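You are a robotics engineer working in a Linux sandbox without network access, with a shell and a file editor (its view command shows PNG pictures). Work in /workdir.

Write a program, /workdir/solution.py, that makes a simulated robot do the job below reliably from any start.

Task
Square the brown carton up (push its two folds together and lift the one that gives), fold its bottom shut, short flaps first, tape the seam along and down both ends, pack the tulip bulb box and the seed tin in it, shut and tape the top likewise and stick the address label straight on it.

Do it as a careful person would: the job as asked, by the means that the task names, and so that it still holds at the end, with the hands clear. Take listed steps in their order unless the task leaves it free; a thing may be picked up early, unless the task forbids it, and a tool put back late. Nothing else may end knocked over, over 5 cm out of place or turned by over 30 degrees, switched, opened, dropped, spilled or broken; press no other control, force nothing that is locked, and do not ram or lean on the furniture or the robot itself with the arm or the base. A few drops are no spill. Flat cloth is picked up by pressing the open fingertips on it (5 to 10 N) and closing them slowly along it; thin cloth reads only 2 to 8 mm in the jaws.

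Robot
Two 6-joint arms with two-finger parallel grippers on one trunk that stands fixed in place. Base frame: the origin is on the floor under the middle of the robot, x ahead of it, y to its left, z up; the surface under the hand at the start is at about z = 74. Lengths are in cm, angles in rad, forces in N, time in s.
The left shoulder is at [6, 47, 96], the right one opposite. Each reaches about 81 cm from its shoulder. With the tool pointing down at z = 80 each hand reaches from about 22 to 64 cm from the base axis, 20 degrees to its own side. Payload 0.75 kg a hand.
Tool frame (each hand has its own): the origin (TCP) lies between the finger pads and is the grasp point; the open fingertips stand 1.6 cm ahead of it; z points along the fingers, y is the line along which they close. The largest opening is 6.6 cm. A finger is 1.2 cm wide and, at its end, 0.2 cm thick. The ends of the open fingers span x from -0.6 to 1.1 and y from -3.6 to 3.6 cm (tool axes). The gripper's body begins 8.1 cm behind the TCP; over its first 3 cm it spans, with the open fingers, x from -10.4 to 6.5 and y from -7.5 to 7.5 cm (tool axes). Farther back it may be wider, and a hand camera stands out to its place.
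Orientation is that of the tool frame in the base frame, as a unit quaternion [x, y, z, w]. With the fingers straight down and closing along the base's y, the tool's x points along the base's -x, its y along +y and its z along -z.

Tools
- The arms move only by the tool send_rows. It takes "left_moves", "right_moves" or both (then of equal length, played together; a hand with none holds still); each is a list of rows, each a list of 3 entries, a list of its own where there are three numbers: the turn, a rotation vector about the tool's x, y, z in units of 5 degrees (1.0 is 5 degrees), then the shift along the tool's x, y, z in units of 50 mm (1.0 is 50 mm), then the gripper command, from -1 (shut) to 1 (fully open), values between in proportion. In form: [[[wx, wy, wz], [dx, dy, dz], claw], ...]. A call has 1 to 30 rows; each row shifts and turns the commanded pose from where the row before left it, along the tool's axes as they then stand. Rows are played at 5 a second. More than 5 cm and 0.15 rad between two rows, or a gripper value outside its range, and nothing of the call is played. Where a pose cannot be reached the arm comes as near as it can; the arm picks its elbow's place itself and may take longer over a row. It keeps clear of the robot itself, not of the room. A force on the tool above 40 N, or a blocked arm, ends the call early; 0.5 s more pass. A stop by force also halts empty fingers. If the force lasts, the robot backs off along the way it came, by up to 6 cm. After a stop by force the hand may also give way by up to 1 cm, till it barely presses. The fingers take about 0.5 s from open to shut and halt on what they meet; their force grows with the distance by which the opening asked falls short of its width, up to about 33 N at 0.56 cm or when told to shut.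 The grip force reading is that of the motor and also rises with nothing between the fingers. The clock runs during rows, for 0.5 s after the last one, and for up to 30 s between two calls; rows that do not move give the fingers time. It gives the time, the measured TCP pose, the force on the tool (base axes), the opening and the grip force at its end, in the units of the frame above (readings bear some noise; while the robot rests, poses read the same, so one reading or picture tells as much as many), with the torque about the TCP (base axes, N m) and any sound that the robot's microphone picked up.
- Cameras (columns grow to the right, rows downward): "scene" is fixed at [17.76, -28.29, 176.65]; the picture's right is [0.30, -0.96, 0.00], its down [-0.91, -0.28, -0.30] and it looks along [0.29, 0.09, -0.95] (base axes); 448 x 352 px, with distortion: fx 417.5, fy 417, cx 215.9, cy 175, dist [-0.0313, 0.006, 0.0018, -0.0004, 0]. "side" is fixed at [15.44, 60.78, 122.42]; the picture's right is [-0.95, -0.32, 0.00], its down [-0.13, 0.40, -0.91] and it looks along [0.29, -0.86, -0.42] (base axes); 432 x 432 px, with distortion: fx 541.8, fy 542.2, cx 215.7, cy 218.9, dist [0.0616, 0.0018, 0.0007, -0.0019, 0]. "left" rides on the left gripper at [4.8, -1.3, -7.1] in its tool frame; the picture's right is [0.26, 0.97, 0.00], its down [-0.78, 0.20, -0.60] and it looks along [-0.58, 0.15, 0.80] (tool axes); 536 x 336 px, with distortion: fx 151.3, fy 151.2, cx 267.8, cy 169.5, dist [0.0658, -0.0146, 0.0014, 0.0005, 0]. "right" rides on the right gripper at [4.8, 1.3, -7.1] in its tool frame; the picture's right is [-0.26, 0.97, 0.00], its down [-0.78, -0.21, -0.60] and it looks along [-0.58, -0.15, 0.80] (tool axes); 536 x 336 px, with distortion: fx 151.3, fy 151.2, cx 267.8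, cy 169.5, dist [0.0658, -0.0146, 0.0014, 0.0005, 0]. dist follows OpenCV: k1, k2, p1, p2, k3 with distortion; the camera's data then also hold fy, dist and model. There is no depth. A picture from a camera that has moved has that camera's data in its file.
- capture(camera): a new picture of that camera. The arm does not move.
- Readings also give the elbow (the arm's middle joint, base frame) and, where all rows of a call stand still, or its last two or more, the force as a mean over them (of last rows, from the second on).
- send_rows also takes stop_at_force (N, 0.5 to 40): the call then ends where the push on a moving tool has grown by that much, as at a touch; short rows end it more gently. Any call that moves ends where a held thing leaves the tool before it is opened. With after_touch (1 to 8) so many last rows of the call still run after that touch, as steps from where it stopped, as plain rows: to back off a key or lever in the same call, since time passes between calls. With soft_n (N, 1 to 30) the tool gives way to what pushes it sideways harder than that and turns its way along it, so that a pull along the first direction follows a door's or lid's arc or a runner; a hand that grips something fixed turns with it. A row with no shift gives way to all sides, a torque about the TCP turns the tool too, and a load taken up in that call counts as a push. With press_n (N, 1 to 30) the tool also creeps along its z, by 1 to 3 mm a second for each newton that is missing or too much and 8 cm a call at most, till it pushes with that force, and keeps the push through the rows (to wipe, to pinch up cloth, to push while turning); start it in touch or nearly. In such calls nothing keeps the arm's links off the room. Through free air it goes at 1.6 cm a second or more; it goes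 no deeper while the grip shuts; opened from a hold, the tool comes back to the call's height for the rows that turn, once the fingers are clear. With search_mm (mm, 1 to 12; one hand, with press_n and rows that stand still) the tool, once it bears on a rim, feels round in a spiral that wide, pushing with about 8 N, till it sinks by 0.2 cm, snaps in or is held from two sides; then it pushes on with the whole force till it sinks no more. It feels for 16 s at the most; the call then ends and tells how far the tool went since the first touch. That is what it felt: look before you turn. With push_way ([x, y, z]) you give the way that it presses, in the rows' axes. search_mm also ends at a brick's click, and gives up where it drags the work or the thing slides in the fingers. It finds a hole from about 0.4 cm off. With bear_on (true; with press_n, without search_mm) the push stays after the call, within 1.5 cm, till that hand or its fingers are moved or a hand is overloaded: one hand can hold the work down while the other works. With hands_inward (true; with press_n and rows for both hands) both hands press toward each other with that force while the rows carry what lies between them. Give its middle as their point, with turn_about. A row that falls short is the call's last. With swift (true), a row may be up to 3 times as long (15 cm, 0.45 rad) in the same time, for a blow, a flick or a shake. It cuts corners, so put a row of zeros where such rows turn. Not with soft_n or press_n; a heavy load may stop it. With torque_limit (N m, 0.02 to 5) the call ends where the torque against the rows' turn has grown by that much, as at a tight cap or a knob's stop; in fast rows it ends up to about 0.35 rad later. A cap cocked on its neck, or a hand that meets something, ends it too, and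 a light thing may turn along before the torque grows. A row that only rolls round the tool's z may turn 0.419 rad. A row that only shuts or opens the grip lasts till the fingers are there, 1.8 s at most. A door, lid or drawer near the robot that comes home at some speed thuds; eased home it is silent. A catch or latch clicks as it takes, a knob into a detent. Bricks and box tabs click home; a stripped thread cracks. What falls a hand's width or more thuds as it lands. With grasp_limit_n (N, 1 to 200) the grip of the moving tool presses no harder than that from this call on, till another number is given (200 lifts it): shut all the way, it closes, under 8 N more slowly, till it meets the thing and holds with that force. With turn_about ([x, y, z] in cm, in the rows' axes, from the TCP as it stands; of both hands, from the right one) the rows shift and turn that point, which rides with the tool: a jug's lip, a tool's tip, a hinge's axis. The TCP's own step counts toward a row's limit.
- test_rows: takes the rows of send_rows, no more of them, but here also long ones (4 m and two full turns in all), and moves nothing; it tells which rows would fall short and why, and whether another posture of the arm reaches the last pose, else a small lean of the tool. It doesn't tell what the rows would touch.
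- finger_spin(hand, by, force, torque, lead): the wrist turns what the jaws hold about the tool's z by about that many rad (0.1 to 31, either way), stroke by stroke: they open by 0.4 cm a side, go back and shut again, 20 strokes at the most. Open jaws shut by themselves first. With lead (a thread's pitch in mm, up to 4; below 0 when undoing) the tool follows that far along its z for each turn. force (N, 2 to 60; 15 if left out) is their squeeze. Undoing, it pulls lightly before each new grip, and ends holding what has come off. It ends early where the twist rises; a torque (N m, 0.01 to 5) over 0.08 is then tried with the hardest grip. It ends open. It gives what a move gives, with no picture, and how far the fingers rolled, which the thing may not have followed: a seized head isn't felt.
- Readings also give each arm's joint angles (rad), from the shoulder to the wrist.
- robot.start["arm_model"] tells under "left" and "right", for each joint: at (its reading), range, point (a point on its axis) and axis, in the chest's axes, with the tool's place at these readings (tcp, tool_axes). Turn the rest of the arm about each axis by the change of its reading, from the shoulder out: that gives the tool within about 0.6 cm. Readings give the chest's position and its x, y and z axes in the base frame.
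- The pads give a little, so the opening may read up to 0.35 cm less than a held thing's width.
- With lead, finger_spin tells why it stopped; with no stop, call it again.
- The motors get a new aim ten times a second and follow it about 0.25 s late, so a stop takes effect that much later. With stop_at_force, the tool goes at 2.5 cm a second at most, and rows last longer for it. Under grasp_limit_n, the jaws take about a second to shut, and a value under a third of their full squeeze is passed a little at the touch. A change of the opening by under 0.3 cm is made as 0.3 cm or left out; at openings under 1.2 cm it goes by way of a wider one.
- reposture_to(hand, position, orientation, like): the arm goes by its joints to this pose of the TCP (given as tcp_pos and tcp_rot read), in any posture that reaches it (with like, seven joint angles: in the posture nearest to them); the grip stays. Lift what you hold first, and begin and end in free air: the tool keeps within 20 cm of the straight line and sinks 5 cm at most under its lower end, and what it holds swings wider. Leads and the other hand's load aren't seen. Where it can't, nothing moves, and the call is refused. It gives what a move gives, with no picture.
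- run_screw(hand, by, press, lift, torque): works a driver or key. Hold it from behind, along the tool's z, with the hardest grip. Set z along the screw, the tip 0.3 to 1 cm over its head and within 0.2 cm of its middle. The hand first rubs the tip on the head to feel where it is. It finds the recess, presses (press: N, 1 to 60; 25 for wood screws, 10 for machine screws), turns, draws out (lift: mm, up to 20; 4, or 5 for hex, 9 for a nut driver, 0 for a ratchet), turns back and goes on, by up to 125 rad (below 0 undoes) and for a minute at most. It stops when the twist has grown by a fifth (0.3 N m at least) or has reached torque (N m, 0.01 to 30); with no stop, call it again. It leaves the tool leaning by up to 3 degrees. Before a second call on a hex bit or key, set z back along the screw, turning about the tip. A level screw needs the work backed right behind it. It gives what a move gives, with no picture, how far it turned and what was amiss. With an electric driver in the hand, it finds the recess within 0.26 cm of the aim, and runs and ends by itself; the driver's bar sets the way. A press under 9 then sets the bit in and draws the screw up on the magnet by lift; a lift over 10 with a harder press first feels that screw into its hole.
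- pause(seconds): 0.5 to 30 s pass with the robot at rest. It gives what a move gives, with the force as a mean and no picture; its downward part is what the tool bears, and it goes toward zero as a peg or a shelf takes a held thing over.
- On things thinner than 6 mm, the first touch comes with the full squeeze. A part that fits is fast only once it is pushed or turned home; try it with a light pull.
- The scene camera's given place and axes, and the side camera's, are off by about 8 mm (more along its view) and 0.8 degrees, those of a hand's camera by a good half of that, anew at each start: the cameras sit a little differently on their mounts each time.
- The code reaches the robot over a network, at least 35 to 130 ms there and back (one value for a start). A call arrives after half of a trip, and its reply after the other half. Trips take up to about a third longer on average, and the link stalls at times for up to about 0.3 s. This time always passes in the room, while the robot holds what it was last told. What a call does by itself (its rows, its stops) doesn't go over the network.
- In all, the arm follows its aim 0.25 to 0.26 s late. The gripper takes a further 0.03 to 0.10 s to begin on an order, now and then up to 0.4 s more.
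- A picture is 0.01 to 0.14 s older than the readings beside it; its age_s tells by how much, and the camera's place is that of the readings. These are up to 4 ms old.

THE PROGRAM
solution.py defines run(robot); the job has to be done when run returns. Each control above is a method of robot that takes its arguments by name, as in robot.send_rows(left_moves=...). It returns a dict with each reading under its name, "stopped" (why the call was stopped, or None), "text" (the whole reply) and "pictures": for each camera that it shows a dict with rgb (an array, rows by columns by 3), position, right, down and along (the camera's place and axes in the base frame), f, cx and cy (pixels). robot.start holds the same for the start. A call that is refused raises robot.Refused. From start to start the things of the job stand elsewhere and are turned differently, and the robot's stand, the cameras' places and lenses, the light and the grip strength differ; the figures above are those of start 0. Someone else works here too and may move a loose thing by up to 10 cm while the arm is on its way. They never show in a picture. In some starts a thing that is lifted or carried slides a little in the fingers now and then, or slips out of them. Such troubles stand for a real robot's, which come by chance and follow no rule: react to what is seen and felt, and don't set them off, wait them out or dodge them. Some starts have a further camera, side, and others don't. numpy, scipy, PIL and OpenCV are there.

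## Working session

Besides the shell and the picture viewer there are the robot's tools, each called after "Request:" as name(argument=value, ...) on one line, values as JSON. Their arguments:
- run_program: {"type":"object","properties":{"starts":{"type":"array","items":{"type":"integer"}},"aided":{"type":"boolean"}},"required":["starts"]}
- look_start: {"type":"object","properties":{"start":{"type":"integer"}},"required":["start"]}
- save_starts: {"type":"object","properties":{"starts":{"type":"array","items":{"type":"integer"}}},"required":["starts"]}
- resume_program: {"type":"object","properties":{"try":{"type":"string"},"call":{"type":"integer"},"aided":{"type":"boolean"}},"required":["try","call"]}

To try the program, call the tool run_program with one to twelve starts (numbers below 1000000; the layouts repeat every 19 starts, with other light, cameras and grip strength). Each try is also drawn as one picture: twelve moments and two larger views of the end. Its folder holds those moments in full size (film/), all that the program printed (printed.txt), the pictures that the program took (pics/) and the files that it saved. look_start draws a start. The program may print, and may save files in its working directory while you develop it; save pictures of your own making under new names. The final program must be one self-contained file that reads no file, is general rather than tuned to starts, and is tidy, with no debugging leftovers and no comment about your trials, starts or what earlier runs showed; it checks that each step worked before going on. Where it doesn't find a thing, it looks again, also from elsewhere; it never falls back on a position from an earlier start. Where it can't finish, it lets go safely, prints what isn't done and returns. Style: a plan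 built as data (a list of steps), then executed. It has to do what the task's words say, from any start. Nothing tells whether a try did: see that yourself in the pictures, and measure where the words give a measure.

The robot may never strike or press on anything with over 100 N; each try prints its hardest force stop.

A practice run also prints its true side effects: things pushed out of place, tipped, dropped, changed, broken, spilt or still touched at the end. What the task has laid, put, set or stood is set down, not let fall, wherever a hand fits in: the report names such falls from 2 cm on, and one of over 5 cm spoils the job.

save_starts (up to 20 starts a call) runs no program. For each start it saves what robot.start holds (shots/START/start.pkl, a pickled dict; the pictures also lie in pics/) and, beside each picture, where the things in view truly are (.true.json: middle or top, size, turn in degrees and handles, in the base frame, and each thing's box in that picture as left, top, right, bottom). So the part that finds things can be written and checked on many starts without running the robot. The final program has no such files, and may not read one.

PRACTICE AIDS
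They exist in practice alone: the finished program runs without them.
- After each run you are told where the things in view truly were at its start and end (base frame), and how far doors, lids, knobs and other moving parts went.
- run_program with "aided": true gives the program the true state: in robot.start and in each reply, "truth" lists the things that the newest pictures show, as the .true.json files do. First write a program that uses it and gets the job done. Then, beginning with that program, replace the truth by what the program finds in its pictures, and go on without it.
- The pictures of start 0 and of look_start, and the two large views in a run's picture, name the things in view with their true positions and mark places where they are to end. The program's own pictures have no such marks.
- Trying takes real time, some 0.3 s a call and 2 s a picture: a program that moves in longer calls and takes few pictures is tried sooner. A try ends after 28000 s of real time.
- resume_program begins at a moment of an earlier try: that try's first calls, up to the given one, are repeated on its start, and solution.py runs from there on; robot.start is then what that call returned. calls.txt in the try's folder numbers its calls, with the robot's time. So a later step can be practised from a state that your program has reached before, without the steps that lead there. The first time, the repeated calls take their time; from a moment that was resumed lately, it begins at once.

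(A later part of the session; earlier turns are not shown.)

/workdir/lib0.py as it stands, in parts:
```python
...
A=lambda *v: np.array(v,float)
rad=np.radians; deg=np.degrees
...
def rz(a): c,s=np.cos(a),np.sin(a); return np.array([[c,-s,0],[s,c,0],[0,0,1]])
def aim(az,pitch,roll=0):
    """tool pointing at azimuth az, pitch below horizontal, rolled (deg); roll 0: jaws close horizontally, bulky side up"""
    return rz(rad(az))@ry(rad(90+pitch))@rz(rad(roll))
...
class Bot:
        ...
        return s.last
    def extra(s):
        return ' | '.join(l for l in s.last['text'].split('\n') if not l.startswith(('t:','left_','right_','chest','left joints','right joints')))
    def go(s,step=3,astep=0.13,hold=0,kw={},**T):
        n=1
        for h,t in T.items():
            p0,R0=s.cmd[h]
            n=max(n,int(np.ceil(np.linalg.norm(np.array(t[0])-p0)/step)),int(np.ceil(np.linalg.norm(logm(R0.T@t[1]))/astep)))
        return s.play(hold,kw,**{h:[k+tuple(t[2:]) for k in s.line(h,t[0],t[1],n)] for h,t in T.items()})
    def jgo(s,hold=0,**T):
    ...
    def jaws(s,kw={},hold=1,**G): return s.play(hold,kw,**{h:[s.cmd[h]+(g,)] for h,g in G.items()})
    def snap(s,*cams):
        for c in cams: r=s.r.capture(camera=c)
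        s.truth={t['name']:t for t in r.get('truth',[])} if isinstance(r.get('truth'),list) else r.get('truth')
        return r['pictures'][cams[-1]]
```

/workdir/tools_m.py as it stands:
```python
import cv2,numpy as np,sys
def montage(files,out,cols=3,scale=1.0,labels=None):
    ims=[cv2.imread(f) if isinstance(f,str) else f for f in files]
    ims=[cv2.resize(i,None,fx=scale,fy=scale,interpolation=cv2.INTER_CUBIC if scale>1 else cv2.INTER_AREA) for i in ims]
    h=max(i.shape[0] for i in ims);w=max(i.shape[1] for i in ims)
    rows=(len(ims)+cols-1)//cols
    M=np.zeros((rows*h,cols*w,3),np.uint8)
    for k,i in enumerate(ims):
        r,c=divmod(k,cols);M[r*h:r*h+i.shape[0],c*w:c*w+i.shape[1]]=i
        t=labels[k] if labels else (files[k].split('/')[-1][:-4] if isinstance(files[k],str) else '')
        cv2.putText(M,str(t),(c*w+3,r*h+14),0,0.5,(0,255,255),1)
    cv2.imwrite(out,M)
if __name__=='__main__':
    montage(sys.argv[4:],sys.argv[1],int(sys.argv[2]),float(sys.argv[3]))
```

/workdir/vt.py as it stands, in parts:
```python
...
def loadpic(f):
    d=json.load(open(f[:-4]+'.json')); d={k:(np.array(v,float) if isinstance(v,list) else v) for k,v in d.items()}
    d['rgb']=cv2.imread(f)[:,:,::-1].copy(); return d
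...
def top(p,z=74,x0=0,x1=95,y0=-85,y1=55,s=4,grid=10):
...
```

View /workdir/v/a.png

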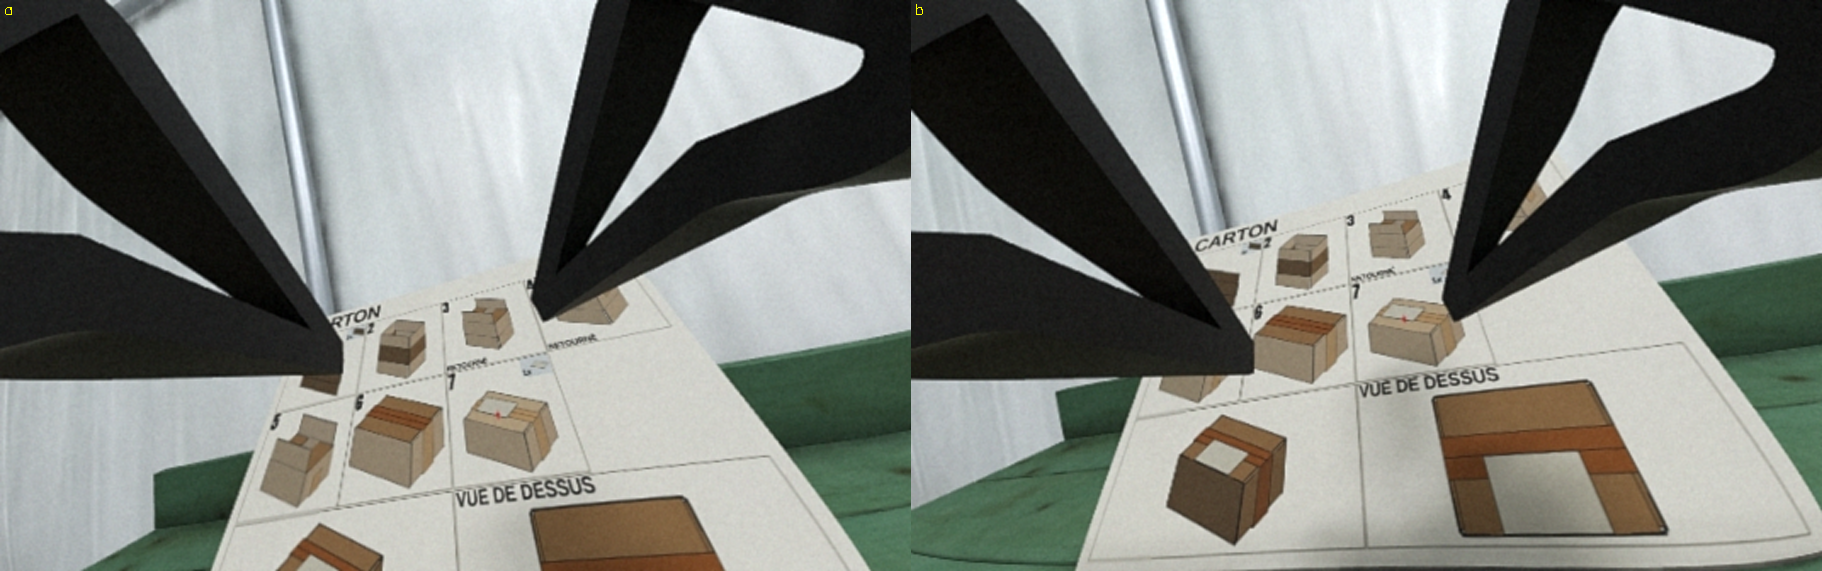

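View /workdir/v/b.png

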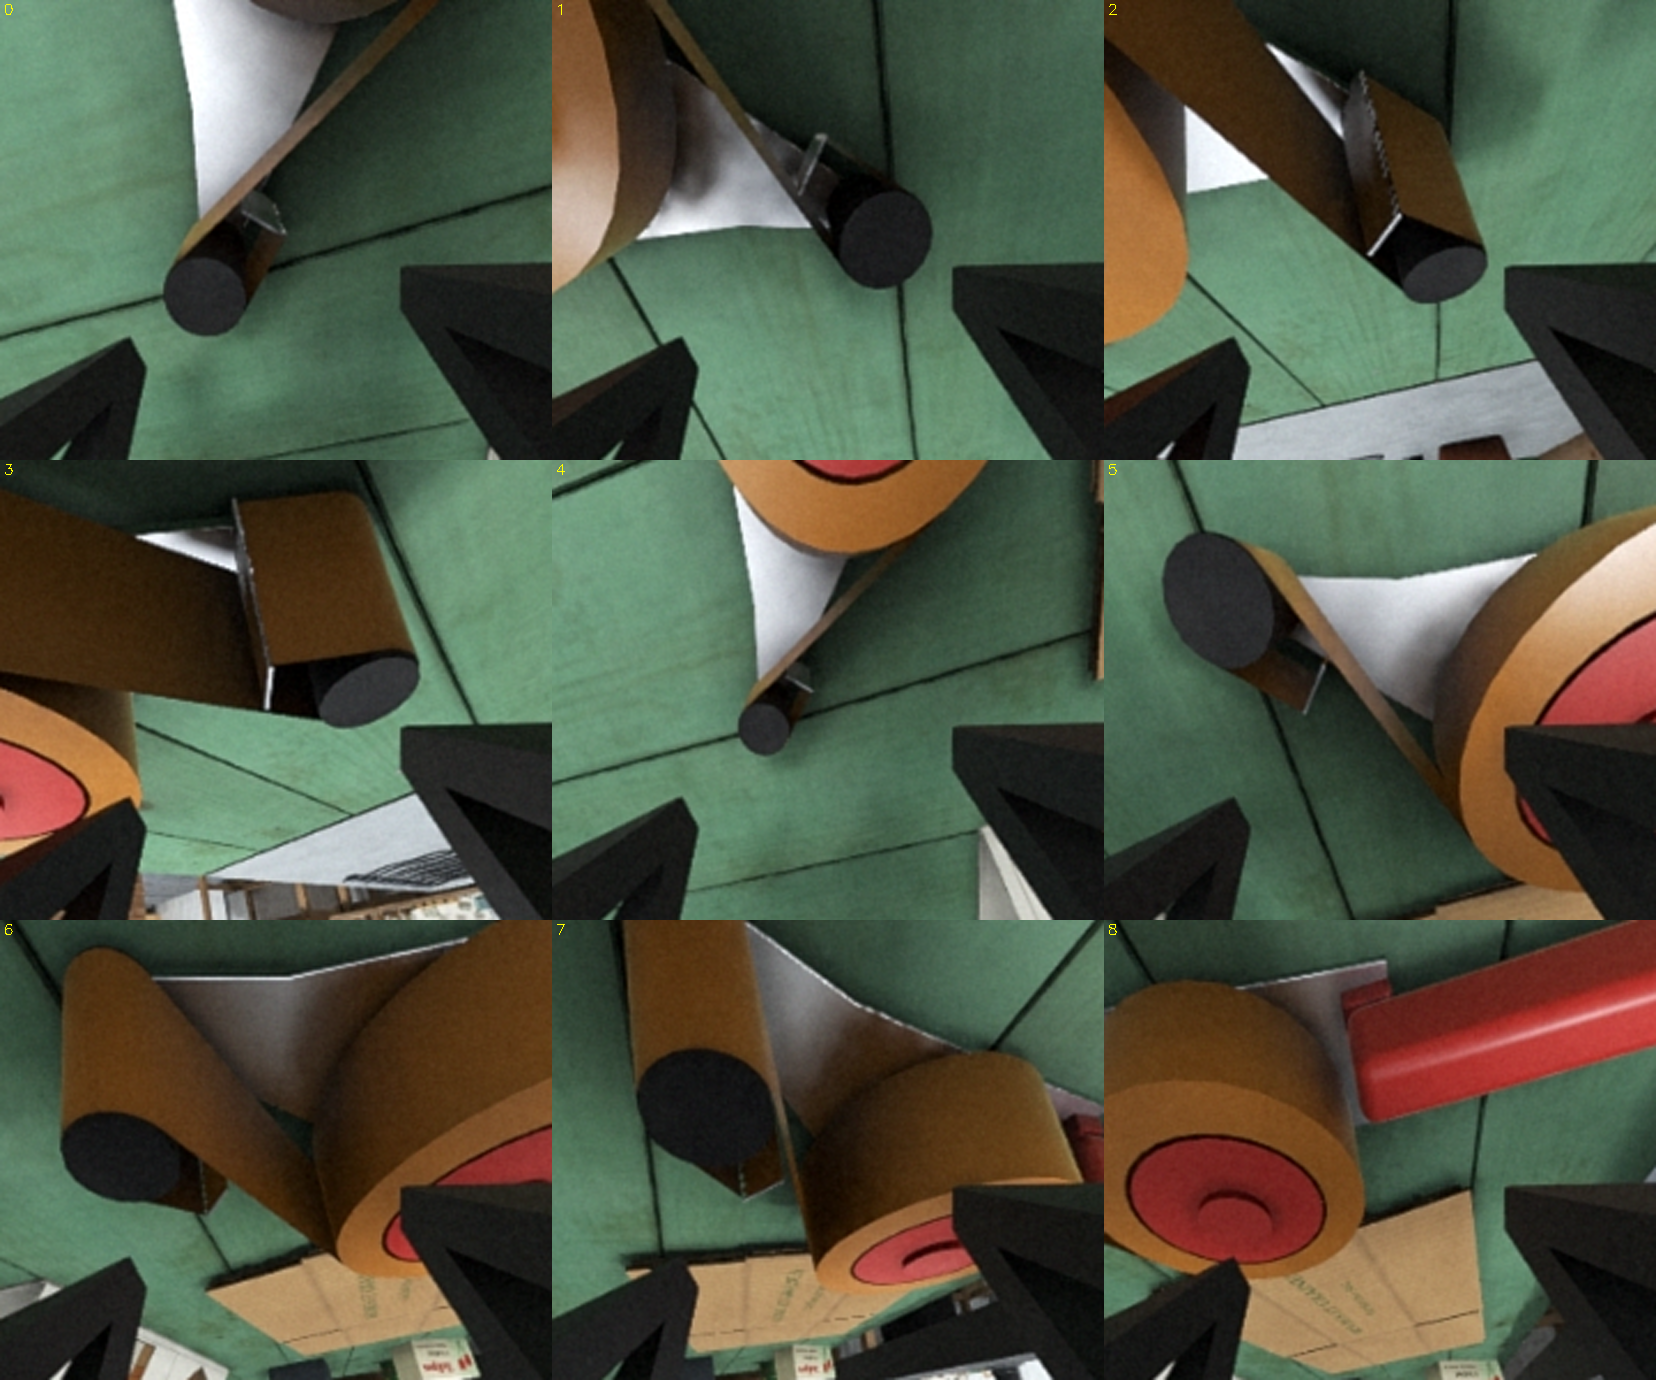

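```bash
cd /workdir; python3 - <<'E'
from vt import *; from tools_m import *; import glob
F=[f for f in sorted(glob.glob('runs/004_start8/pics/*.png')) if '000_' not in f]
def T(f,z,x0,x1,y0,y1,s,g): return top(loadpic(f),z,x0,x1,y0,y1,s,g)
montage([T(F[2],79.5,20,56,-64,-46,25,2),T(F[7],79.5,38,56,-64,-52,40,1),T(F[3],79.5,38,56,-64,-52,40,1),T(F[8],79.5,38,56,-64,-52,40,1)],'v/a.png',4,1,list(range(9)))
print(loadpic(F[2])['position'])
E
```

```text
[ 35.43 -48.6  106.63]
```

View /workdir/v/a.png

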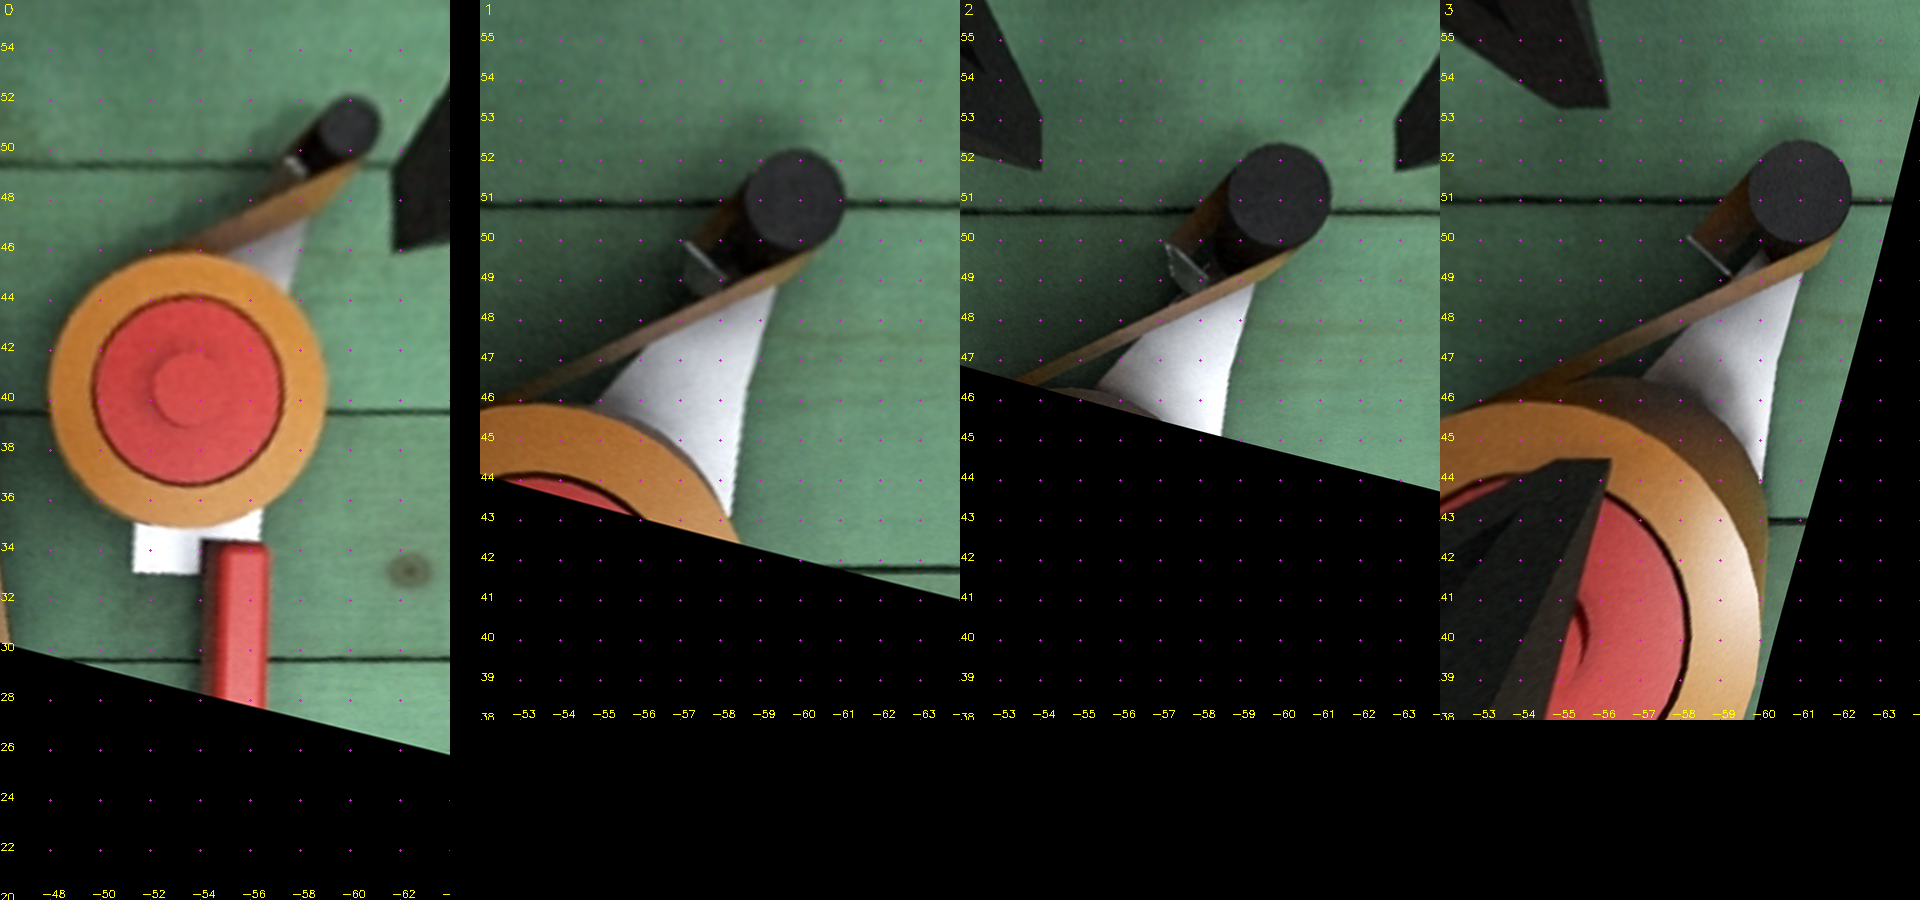

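```bash
cd /workdir
cat >> lib0.py <<'E'
def tip(p,R,g=None):
    t=(np.asarray(p,float)-1.6*R[:,2],R)
    return t if g is None else t+(g,)
def state(b,*cams):
    T={}
    for c in cams or ('scene',):
        b.snap(c); T.update(b.truth)
    b.truth=T
    print('   ',' '.join(f"{n[13:].replace(' wall','W').replace(' bottom flap','B').replace(' top flap','T')}={t['now']:.0f}" for n,t in sorted(T.items()) if 'now' in t),[(t['centre'],t['yaw'],t['tilt']) for n,t in T.items() if n=='brown carton'],T.get('brown carton inside',{}).get('top'))
E
cat > body.py <<'E'
def run(robot):
    b=Bot(robot)
    yaw=-96; d=rz(rad(yaw))@X; c=A(36.9,-9.4,74)
    FL=c-10.5*d; H=c+10.5*d
    RL=aim(yaw,70); RR=aim(yaw+180,65,90)
    b.jgo(left=tip(FL-2*d+6*Z,RL,1),right=tip(H+17*d+6*Z,RR,-1),hold=2)
    state(b,'scene','left','right')
    for z in (2,1,0.5,0,-0.5,-1):
        b.go(left=tip(FL-2*d+z*Z,RL,1),right=tip(H+17*d+z*Z,RR,-1),step=1,hold=2)
    b.go(left=tip(FL-0.3*d-0.3*Z,RL,1),right=tip(H+15*d-0.2*Z,RR,-1),step=1,hold=2)
    state(b,'scene','left','right')
    b.go(right=tip(H+14*d-0.2*Z,RR,-1),step=.5,hold=2);state(b,'right')
    for a in (10,20,35,50,70,90,110):
        b.go(right=tip(H+13.5*(d*np.cos(rad(a))+Z*np.sin(rad(a)))-0.5*Z,RR,-1),step=1);state(b,'side')
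    for a in (90,70,50):
        b.go(right=tip(H+13.5*(d*np.cos(rad(a))+Z*np.sin(rad(a)))-0.5*Z,RR,-1),step=1);state(b,'side')
    robot.pause(seconds=10);state(b,'side','scene')
E
cat lib0.py body.py > solution.py
```

```text
(no output)
```

Request:
run_program(starts=[4], aided=true)

```text
start 4: the program ran to its end; ended at 45 s after 39 calls; force stops 0; side effects: none; picture: runs/005_start4/film.png
truly, at the start (base frame, cm): brown carton middle [36.9, -9.4, 74.2], turned -96.0 degrees; tulip bulb box middle [34.3, 11.4, 77.5], turned -30.0 degrees; brown carton inside top [32.4, -8.9, 81.8], turned -96.0 degrees; seed tin middle [30.4, 23.0, 77.7], turned 141.0 degrees; address label middle [55.1, 17.2, 81.5], turned -88.0 degrees; brown carton left wall middle [37.2, -6.4, 74.8], turned to 2.0 degrees (shut 90.0, open 0.0); brown carton left bottom flap middle [28.8, -5.5, 74.8], turned to 0.0 degrees (shut 90.0, open 0.0); brown carton front bottom flap middle [28.0, -8.4, 74.2], turned to 0.0 degrees (shut 90.0, open 0.0); brown carton back wall middle [35.3, -24.3, 75.1], turned to 178.0 degrees (shut 90.0, open 0.0); brown carton left top flap middle [45.6, -7.3, 74.8], turned to 0.0 degrees (shut 90.0, open 0.0); brown carton back bottom flap middle [26.4, -23.3, 75.1], turned to 0.0 degrees (shut 90.0, open 0.0); brown carton front top flap middle [45.7, -10.3, 74.2], turned to 0.0 degrees (shut 90.0, open 0.0); brown carton right wall middle [35.0, -27.3, 74.4], turned to 2.0 degrees (shut 90.0, open 0.0); brown carton back top flap middle [44.1, -25.2, 75.1], turned to 0.0 degrees (shut 90.0, open 0.0); brown carton right bottom flap middle [26.5, -26.4, 74.4], turned to -0.0 degrees (shut 90.0, open 0.0); label feeder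 middle [57.7, 17.3, 77.7], turned -88.0 degrees
truly, at the end (base frame, cm): tulip bulb box middle [37.2, 15.1, 77.5], turned -10.0 degrees; brown carton inside top [35.7, -2.8, 81.9], turned -102.0 degrees; seed tin middle [30.4, 23.0, 77.7], turned 141.0 degrees; address label middle [55.1, 17.2, 81.5], turned -88.0 degrees; brown carton left wall middle [40.7, -0.8, 74.8], turned to 2.0 degrees (shut 90.0, open 0.0); brown carton left top flap middle [49.0, -2.6, 74.8], turned to 0.2 degrees (shut 90.0, open 0.0); brown carton left bottom flap middle [32.4, 1.0, 74.8], turned to 0.2 degrees (shut 90.0, open 0.0); brown carton right wall middle [36.3, -21.3, 74.4], turned to 2.0 degrees (shut 90.0, open 0.0); brown carton front top flap middle [48.8, -5.6, 74.2], turned to -0.0 degrees (shut 90.0, open 0.0); brown carton back wall middle [36.9, -18.4, 75.1], turned to 178.0 degrees (shut 90.0, open 0.0); brown carton front bottom flap middle [31.4, -1.8, 74.2], turned to 0.0 degrees (shut 90.0, open 0.0); brown carton right top flap middle [44.6, -23.1, 74.4], turned to -0.0 degrees (shut 90.0, open 0.0); brown carton right bottom flap middle [28.0, -19.5, 74.4], turned to -0.0 degrees (shut 90.0, open 0.0); brown carton back top flap middle [45.6, -20.3, 75.1], turned to 0.4 degrees (shut 90.0, open 0.0); brown carton back bottom flap middle [28.2, -16.5, 75.1], turned to 0.4 degrees (shut 90.0, open 0.0); label feeder middle [57.7, 17.3, 77.7], turned -88.0 degrees
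truly, parts that move: brown carton left wall turns from 90 (shut) to 0 (open) degrees: 2 at the start, 2 to 2 on the way, 2 at the end; brown carton left bottom flap turns from 90 (shut) to 0 (open) degrees: 0 at the start, 0 to 0.2 on the way, 0.2 at the end; brown carton front bottom flap turns from 90 (shut) to 0 (open) degrees: 0 at the start, 0 to 0 on the way, 0 at the end; brown carton back wall turns from 90 (shut) to 0 (open) degrees: 178 at the start, 178 to 178 on the way, 178 at the end; brown carton left top flap turns from 90 (shut) to 0 (open) degrees: 0 at the start, 0 to 0.2 on the way, 0.2 at the end; brown carton back bottom flap turns from 90 (shut) to 0 (open) degrees: 0 at the start, 0 to 0.4 on the way, 0.4 at the end; brown carton front top flap turns from 90 (shut) to 0 (open) degrees: 0 at the start, 0 to 0.1 on the way, -0 at the end; brown carton right wall turns from 90 (shut) to 0 (open) degrees: 2 at the start, 2 to 2 on the way, 2 at the end
[-2.7 -0.5 -7.1] F [1.9, -0.4, 0.4] w 0.0 stopped in row 10 (right hand): the arm was blocked (hand on something outside); the commanded pose is now the measured one stops so far: 2 | stopped in row 10 (right hand): the arm was blocked (hand on something outside); the commanded pose is now the measured one
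    backB=0 backT=0 backW=178 frontB=0 frontT=0 leftB=0 leftT=0 leftW=2 rightB=-0 rightT=0 rightW=2 [] [34.0, -5.4, 84.5]
r t 25.4 cmd [ 35.7 -20.5  88.5] err [  2.85 -10.58  -1.61] [-3.3 -1.  -8.4] F [2.0, -0.6, 0.7] w 0.0 stopped in row 10 (right hand): the arm was blocked (hand on something outside); the commanded pose is now the measured one stops so far: 3 | stopped in row 10 (right hand): the arm was blocked (hand on something outside); the commanded pose is now the measured one
    backB=0 backT=0 backW=178 frontB=0 frontT=0 leftB=0 leftT=0 leftW=2 rightB=-0 rightT=0 rightW=2 [] [35.3, -3.5, 84.7]
r t 27.8 cmd [ 36.2 -15.9  87.6] err [  3.76 -13.54  -0.9 ] [ -4.   -1.5 -10.4] F [3.0, 1.3, -1.5] w 0.0 stopped in row 10 (right hand): the arm was blocked (hand on something outside); the commanded pose is now the measured one stops so far: 4 | stopped in row 10 (right hand): the arm was blocked (hand on something outside); the commanded pose is now the measured one
    backB=0 backT=0 backW=178 frontB=0 frontT=0 leftB=0 leftT=0 leftW=2 rightB=-0 rightT=0 rightW=2 [] [36.7, -2.0, 84.7]
r t 30.6 cmd [ 35.7 -20.5  88.5] err [ 3.37 -7.31 -0.86] [-3.1 -1.4 -7.3] F [0.8, 0.2, 1.1] w 0.0 stopped in row 11 (right hand): the arm was blocked (hand on something outside); the commanded pose is now the measured one stops so far: 5 | stopped in row 11 (right hand): the arm was blocked (hand on something outside); the commanded pose is now the measured one
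    backB=0 backT=0 backW=178 frontB=0 frontT=0 leftB=0 leftT=0 leftW=2 rightB=-0 rightT=0 rightW=2 [] [37.1, -0.3, 84.9]
r t 32.2 cmd [ 35.2 -25.1  87.6] err [ 1.44 -2.44 -0.64] [-1.5 -0.1 -3.4] F [3.1, -13.8, 4.2] w 0.0  stops so far: 5
    backB=0 backT=0 backW=178 frontB=0 frontT=0 leftB=0 leftT=0 leftW=2 rightB=-0 rightT=0 rightW=2 [] [36.7, 0.0, 84.8]
r t 33.9 cmd [ 34.8 -29.1  85.3] err [-0.    0.2   0.03] [-0.1 -0.1  0.1] F [1.9, 0.8, 0.0] w 0.0  stops so far: 5
    backB=0 backT=0 backW=178 frontB=0 frontT=-0 leftB=0 leftT=0 leftW=2 rightB=-0 rightT=-0 rightW=2 [] [35.7, -2.8, 81.9]
    backB=0 backT=0 backW=178 frontB=0 frontT=-0 leftB=0 leftT=0 leftW=2 rightB=-0 rightT=-0 rightW=2 [] [35.7, -2.8, 81.9]
```

```bash
cd /workdir; cat > sv.py <<'E'
# sv.py RUN cols scale [filter regex] [first:last] -> v/a.png
import sys,glob,re
from tools_m import *
r=glob.glob(f'runs/{int(sys.argv[1]):03d}_*')[0]
F=[f for f in sorted(glob.glob(r+'/pics/*.png')) if '/000_' not in f and re.search(sys.argv[4] if len(sys.argv)>4 else '',f.split('/')[-1])]
if len(sys.argv)>5: F=eval('F['+sys.argv[5]+']')
print(len(F)); montage(F,'v/a.png',int(sys.argv[2]),float(sys.argv[3]))
E
cut -c1-170 runs/005_start4/printed.txt | head -32; python3 sv.py 5 4 0.8 '' 3:11
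```

```text
l t 3.8 cmd [38.3  3.6 81.5] err [-0.26  0.12  0.23] [ 0.4  0.3 -0.3] F [-3.9, 4.3, 1.8] w 6.6  
r t 3.8 cmd [ 34.  -37.4  81.5] err [-0.14  0.48 -0.16] [0.8 0.5 0.3] F [3.5, 1.6, -3.4] w 0.0  
    backB=0 backT=0 backW=178 frontB=0 frontT=0 leftB=0 leftT=0 leftW=2 rightB=-0 rightT=-0 rightW=2 [([36.9, -9.4, 74.2], -96.0, 0)] [32.4, -8.9, 81.8]
l t 5.8 cmd [38.3  3.6 77.5] err [ 0.03 -0.19  0.49] [-0.2 -0.1 -0.4] F [-1.4, -0.3, 1.7] w 6.6  
r t 5.8 cmd [ 34.  -37.4  77.5] err [0.26 0.49 0.26] [ 0.8 -0.5  0.1] F [1.0, -0.6, 1.0] w 0.0  
l t 7.0 cmd [38.3  3.6 76.5] err [-0.03 -0.13  0.44] [ 0.  -0.  -0.3] F [-1.8, 2.0, 1.4] w 6.6  
r t 7.0 cmd [ 34.  -37.4  76.5] err [0.2  0.49 0.25] [ 0.8 -0.3 -0.2] F [-0.4, -0.6, 2.0] w 0.0  
l t 8.2 cmd [38.3  3.6 76. ] err [ 0.05 -0.18  0.56] [-0.2 -0.3 -0.4] F [-0.5, 0.8, 1.7] w 6.6  
r t 8.2 cmd [ 34.  -37.4  76. ] err [0.12 0.47 0.22] [ 0.8 -0.1 -0. ] F [0.7, -0.3, 2.2] w 0.0  
l t 9.3 cmd [38.3  3.6 75.5] err [ 0.1  -0.24  0.95] [-0.3 -0.3 -0. ] F [-2.5, 3.4, 8.1] w 6.6  
r t 9.3 cmd [ 34.  -37.4  75.5] err [0.1  0.49 0.3 ] [ 0.8 -0.2 -0.3] F [-0.7, -1.3, 2.6] w 0.0  
l t 10.5 cmd [38.3  3.6 75. ] err [ 0.13 -0.25  1.4 ] [-0.4 -0.2  0.1] F [-6.4, 7.8, 16.2] w 6.6  
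r t 10.5 cmd [ 34.  -37.4  75. ] err [0.02 0.46 0.27] [ 0.8 -0.2  0.2] F [-2.6, -2.3, 6.6] w 0.0  
l t 11.7 cmd [38.3  3.6 74.5] err [ 0.33 -0.39  1.88] [-0.7 -0.5  0.4] F [-8.5, 11.7, 22.7] w 6.6  
r t 11.7 cmd [ 34.  -37.4  74.5] err [0.05 0.45 0.72] [ 1.2 -0.3  0.2] F [-12.0, -10.0, 30.1] w 0.0  
l t 13.3 cmd [38.1  1.9 75.2] err [1.14 0.54 1.2 ] [-0.3 -0.7  0.5] F [-5.9, 12.7, 15.1] w 6.6  
r t 13.3 cmd [ 34.2 -35.4  75.3] err [ 0.01 -0.87 -0.01] [ 0.4  0.3 -1.8] F [-5.1, -11.3, 7.0] w 0.0  
    backB=0 backT=0 backW=178 frontB=0 frontT=0 leftB=0 leftT=0 leftW=2 rightB=-0 rightT=-0 rightW=2 [([36.8, -9.6, 74.2], -95.0, 0)] [32.3, -9.2, 81.9]
r t 14.9 cmd [ 34.3 -34.4  75.3] err [-0.07 -1.81 -0.01] [ 0.2  0.6 -2.5] F [-13.3, -21.1, 19.3] w 0.0  
    backB=0 backT=0 backW=178 frontB=0 frontT=0 leftB=0 leftT=0 leftW=2 rightB=-0 rightT=-0 rightW=2 [] [32.3, -9.2, 81.9]
r t 16.3 cmd [ 34.3 -33.7  77.3] err [ 0.38 -2.4  -0.77] [-0.9  0.4 -3.3] F [-1.3, -19.5, -3.2] w 0.0  
    backB=0 backT=0 backW=178 frontB=0 frontT=0 leftB=0 leftT=0 leftW=2 rightB=-0 rightT=0 rightW=2 [] [32.5, -9.0, 82.2]
r t 17.6 cmd [ 34.4 -33.1  79.6] err [ 0.59 -2.77 -0.72] [-0.9  0.1 -3.6] F [-0.9, -21.5, -2.6] w 0.0  
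    backB=0 backT=0 backW=178 frontB=0 frontT=0 leftB=0 leftT=0 leftW=2 rightB=-0 rightT=0 rightW=2 [] [32.6, -8.5, 82.9]
r t 19.0 cmd [ 34.6 -31.5  82.7] err [ 1.14 -3.79 -0.66] [-1.1 -0.3 -4.8] F [-0.7, -26.6, 1.1] w 0.0  
    backB=0 backT=0 backW=178 frontB=0 frontT=0 leftB=0 leftT=0 leftW=2 rightB=-0 rightT=0 rightW=2 [] [32.8, -7.7, 83.7]
r t 20.3 cmd [ 34.8 -29.1  85.3] err [ 1.52 -5.87 -1.99] [-1.4 -0.8 -5.6] F [1.7, -1.9, 2.0] w 0.0 stopped in row 4 (right hand): the arm was blocked (hand on something o
    backB=0 backT=0 backW=178 frontB=0 frontT=0 leftB=0 leftT=0 leftW=2 rightB=-0 rightT=0 rightW=2 [] [33.0, -7.3, 84.0]
r t 22.8 cmd [ 35.2 -25.1  87.6] err [ 2.1  -7.99 -2.23] [-2.7 -0.5 -7.1] F [1.9, -0.4, 0.4] w 0.0 stopped in row 10 (right hand): the arm was blocked (hand on something 
    backB=0 backT=0 backW=178 frontB=0 frontT=0 leftB=0 leftT=0 leftW=2 rightB=-0 rightT=0 rightW=2 [] [34.0, -5.4, 84.5]
r t 25.4 cmd [ 35.7 -20.5  88.5] err [  2.85 -10.58  -1.61] [-3.3 -1.  -8.4] F [2.0, -0.6, 0.7] w 0.0 stopped in row 10 (right hand): the arm was blocked (hand on somethi
    backB=0 backT=0 backW=178 frontB=0 frontT=0 leftB=0 leftT=0 leftW=2 rightB=-0 rightT=0 rightW=2 [] [35.3, -3.5, 84.7]
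8
```

View /workdir/v/a.png

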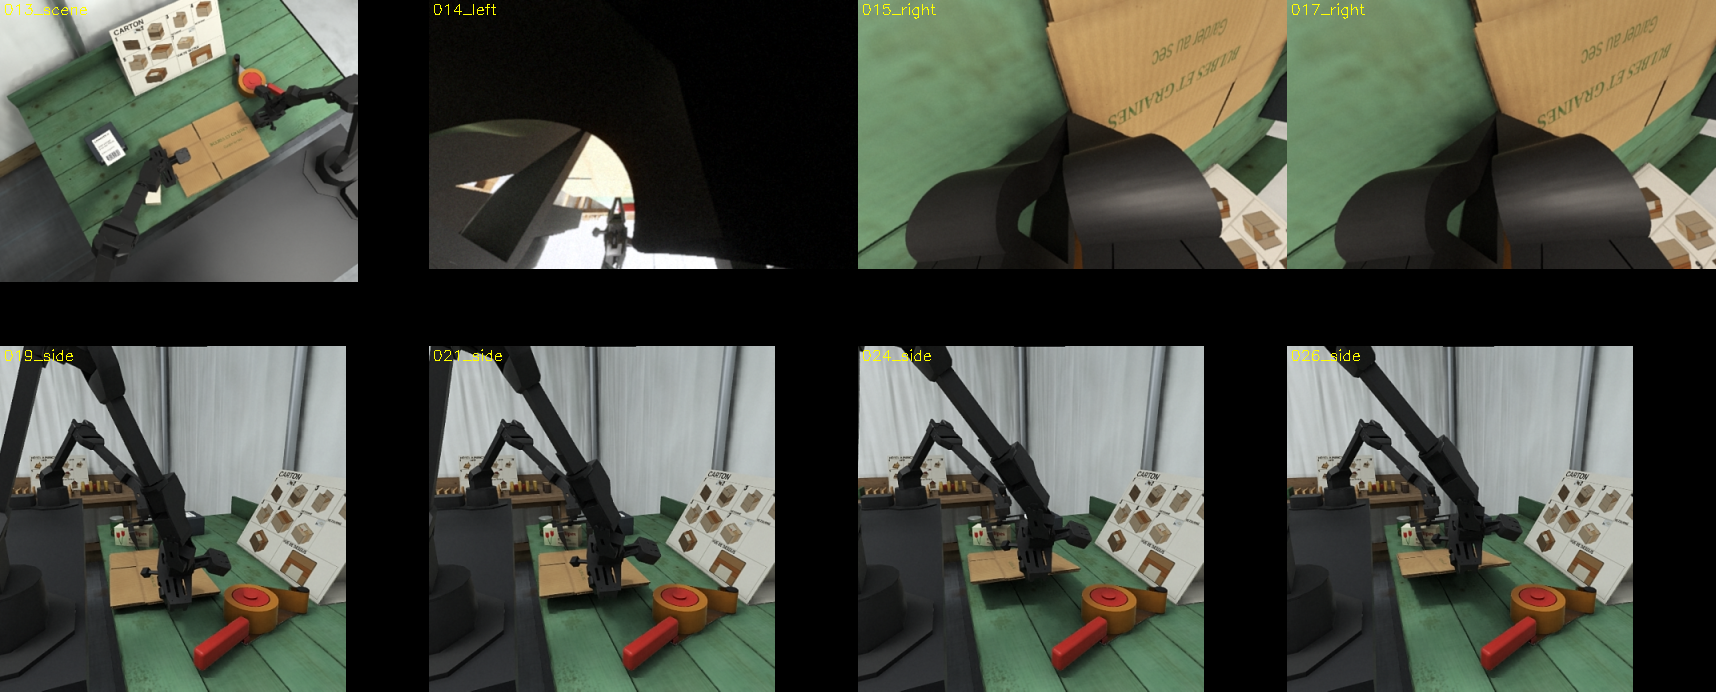

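```bash
cd /workdir; sed -i 's/def extra(s):/def extra(s):\n        if s.last["stopped"]: return ""/; s/s.last\[.stopped.\] or ..,s.extra/(s.last["stopped"] or "")[:70],s.extra/; s/'"'"'right joints'"'"')/'"'"'right joints'"'"','"'"'stops so far'"'"')/; s/:.0f}" for n,t/:.1f}" for n,t/' lib0.py; cat > body.py <<'E'
def run(robot):
    b=Bot(robot)
    R=aim(-30,90)
    b.jgo(left=([34.3,11.4,88],R,1),right=([35,-40,95],aim(0,90),-1))
    b.go(left=([34.3,11.4,78.5],R,1));b.jaws(left=-1,kw=dict(grasp_limit_n=10),hold=5)
    b.go(left=([34.3,11.4,90],R),kw=dict(grasp_limit_n=10));b.go(left=([45,31,90],R));b.go(left=([45,31,78.5],R));b.jaws(left=1,kw=dict(grasp_limit_n=200),hold=3);b.go(left=([45,31,92],R))
    b.jgo(right=([35,-12,90],aim(90,20),1),left=([33,2,92],aim(-90,60,90),1));b.snap('right')
    b.jgo(left=([33,2,92],aim(-90,90,0),1));b.snap('right')
    b.jgo(right=([35,-7,92],aim(90,20),1),left=([33,-2,88],aim(-90,90,90),1));b.snap('right')
    b.jgo(left=([33,-2,88],aim(-90,90,0),1));b.snap('right')
    b.jgo(right=([35,-35,90],aim(90,60),1),left=([36,5,90],aim(-90,60,0),1));b.snap('scene')
E
cat lib0.py body.py > solution.py
```

```text
(no output)
```

Request:
run_program(starts=[4], aided=true)

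```text
start 4: the program ran to its end; ended at 34 s after 18 calls; force stops 1, the hardest at 40 N; side effects: none; picture: runs/006_start4/film.png
truly, at the start (base frame, cm): brown carton middle [36.9, -9.4, 74.2], turned -96.0 degrees; tulip bulb box middle [34.3, 11.4, 77.5], turned -30.0 degrees; brown carton inside top [32.4, -8.9, 81.8], turned -96.0 degrees; seed tin middle [30.4, 23.0, 77.7], turned 141.0 degrees; address label middle [55.1, 17.2, 81.5], turned -88.0 degrees; brown carton left wall middle [37.2, -6.4, 74.8], turned to 2.0 degrees (shut 90.0, open 0.0); brown carton left bottom flap middle [28.8, -5.5, 74.8], turned to 0.0 degrees (shut 90.0, open 0.0); brown carton front bottom flap middle [28.0, -8.4, 74.2], turned to 0.0 degrees (shut 90.0, open 0.0); brown carton back wall middle [35.3, -24.3, 75.1], turned to 178.0 degrees (shut 90.0, open 0.0); brown carton left top flap middle [45.6, -7.3, 74.8], turned to 0.0 degrees (shut 90.0, open 0.0); brown carton back bottom flap middle [26.4, -23.3, 75.1], turned to 0.0 degrees (shut 90.0, open 0.0); brown carton front top flap middle [45.7, -10.3, 74.2], turned to 0.0 degrees (shut 90.0, open 0.0); brown carton right wall middle [35.0, -27.3, 74.4], turned to 2.0 degrees (shut 90.0, open 0.0); brown carton back top flap middle [44.1, -25.2, 75.1], turned to 0.0 degrees (shut 90.0, open 0.0); brown carton right bottom flap middle [26.5, -26.4, 74.4], turned to -0.0 degrees (shut 90.0, open 0.0); label feeder middle [57.7, 17.3, 77.7], turned -88.0 degrees
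truly, at the end (base frame, cm): brown carton middle [36.9, -9.4, 74.2], turned -96.0 degrees; tulip bulb box middle [42.1, 8.0, 77.5], turned -22.0 degrees; brown carton inside top [32.4, -8.9, 81.8], turned -96.0 degrees; seed tin middle [30.4, 23.0, 77.7], turned 141.0 degrees; address label middle [55.1, 17.2, 81.5], turned -88.0 degrees; brown carton right wall middle [35.0, -27.3, 74.4], turned to 2.0 degrees (shut 90.0, open 0.0); brown carton left wall middle [37.2, -6.4, 74.8], turned to 2.0 degrees (shut 90.0, open 0.0); brown carton right top flap middle [43.4, -28.2, 74.4], turned to -0.0 degrees (shut 90.0, open 0.0); brown carton back wall middle [35.3, -24.3, 75.1], turned to 178.0 degrees (shut 90.0, open 0.0); brown carton left bottom flap middle [28.8, -5.5, 74.8], turned to 0.0 degrees (shut 90.0, open 0.0); brown carton back top flap middle [44.1, -25.2, 75.1], turned to 0.0 degrees (shut 90.0, open 0.0); brown carton right bottom flap middle [26.5, -26.4, 74.4], turned to -0.0 degrees (shut 90.0, open 0.0); red tape gun middle [47.1, -46.5, 76.9], turned 25.0 degrees; brown carton front bottom flap middle [28.0, -8.4, 74.2], turned to 0.0 degrees (shut 90.0, open 0.0); brown carton left top flap middle [45.6, -7.3, 74.8], turned to 0.0 degrees (shut 90.0, open 0.0); brown carton back bottom flap middle [26.4, -23.3, 75.1], turned to 0.0 degrees (shut 90.0, open 0.0)
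truly, parts that move: brown carton left wall turns from 90 (shut) to 0 (open) degrees: 2 at the start, 2 to 2 on the way, 2 at the end; brown carton left bottom flap turns from 90 (shut) to 0 (open) degrees: 0 at the start, 0 to 0 on the way, 0 at the end; brown carton front bottom flap turns from 90 (shut) to 0 (open) degrees: 0 at the start, 0 to 0 on the way, 0 at the end; brown carton back wall turns from 90 (shut) to 0 (open) degrees: 178 at the start, 178 to 178 on the way, 178 at the end; brown carton left top flap turns from 90 (shut) to 0 (open) degrees: 0 at the start, 0 to 0 on the way, 0 at the end; brown carton back bottom flap turns from 90 (shut) to 0 (open) degrees: 0 at the start, 0 to 0 on the way, 0 at the end; brown carton front top flap turns from 90 (shut) to 0 (open) degrees: 0 at the start, 0 to 0 on the way, 0 at the end; brown carton right wall turns from 90 (shut) to 0 (open) degrees: 2 at the start, 2 to 2 on the way, 2 at the end
l t 2.2 cmd [34.3 11.4 88. ] err [ 0.18 -0.11  0.61] [-0.5 -0.4  0.3] F [0.8, -0.8, 2.5] w 6.6  
r t 2.2 cmd [ 35. -40.  95.] err [-0.03  0.12 -0.14] [ 0.5  0.7 -0.1] F [4.2, 1.5, 1.0] w 0.0  
l t 3.6 cmd [34.3 11.4 78.5] err [ 0.44 -0.23  4.09] [-0.2 -0.9 -0.3] F [0.8, 0.4, 3.6] w 6.6 stopped in row 4 (left hand): the force on the tool passed its limit a 
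l t 9.2 cmd [34.7 11.2 82.6] err [-0.14  0.04  0.02] [-0.1  0.5  0.7] F [-0.1, 2.0, 0.0] w 0.0  
l t 10.4 cmd [34.3 11.4 90. ] err [-0.2   0.25 -0.9 ] [0.8 0.8 0.5] F [-0.5, -0.1, -3.7] w 0.0  
l t 12.6 cmd [45. 31. 90.] err [-0.32  0.   -0.69] [-0.4  1.3  0.6] F [0.5, -0.3, -1.6] w 0.0  
l t 13.9 cmd [45.  31.  78.5] err [-0.08 -0.16  0.48] [-0.9 -0.1  0.5] F [1.7, -0.1, 2.4] w 0.0  
l t 15.7 cmd [45.  31.  78.5] err [-0.15 -0.13  0.35] [-0.9 -0.1  0.5] F [-0.4, 0.1, 2.0] w 6.6  
l t 17.3 cmd [45. 31. 92.] err [-0.55  0.05 -1.19] [-0.4  1.6  0.3] F [0.0, -0.4, -3.9] w 6.6  
r t 22.1 cmd [ 35. -12.  90.] err [0.37 0.21 0.36] [ 0.4 -0.3 -0. ] F [0.5, -0.6, 2.0] w 6.58  
l t 22.1 cmd [33.  2. 92.] err [-0.25  0.37  0.17] [-0.   0.6  0.3] F [-2.8, 3.9, 0.8] w 6.6  
l t 25.6 cmd [33.  2. 92.] err [0.   0.23 0.3 ] [-0.4  0.2  0.5] F [-3.1, 7.5, -1.1] w 6.6  
r t 28.6 cmd [35. -7. 92.] err [ 0.22 -1.03 -1.04] [-1.4 -0.3 -0. ] F [-5.7, -11.8, -4.7] w 6.6  
l t 28.6 cmd [33. -2. 88.] err [1.95 1.37 0.84] [ 0.  -0.3  3.1] F [-0.7, 11.5, 5.1] w 6.48  
l t 31.7 cmd [33. -2. 88.] err [0.11 0.1  0.28] [-0.2  0.3  0.5] F [-3.4, 4.0, 0.0] w 6.6  
r t 33.9 cmd [ 35. -35.  90.] err [ 0.07  0.34 -0.14] [ 0.9  0.9 -0. ] F [5.2, 0.4, -1.7] w 6.58  
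l t 33.9 cmd [36.  5. 90.] err [-0.07  0.02 -0.64] [0.7 0.9 0.1] F [5.4, -5.7, -1.2] w 6.6
```

```bash
cd /workdir; tail -3 runs/006*/calls.txt; python3 sv.py 6 2 1.5 right
```

```text
16 31.7 s capture
17 33.9 s send_rows
18 34.0 s capture
4
```

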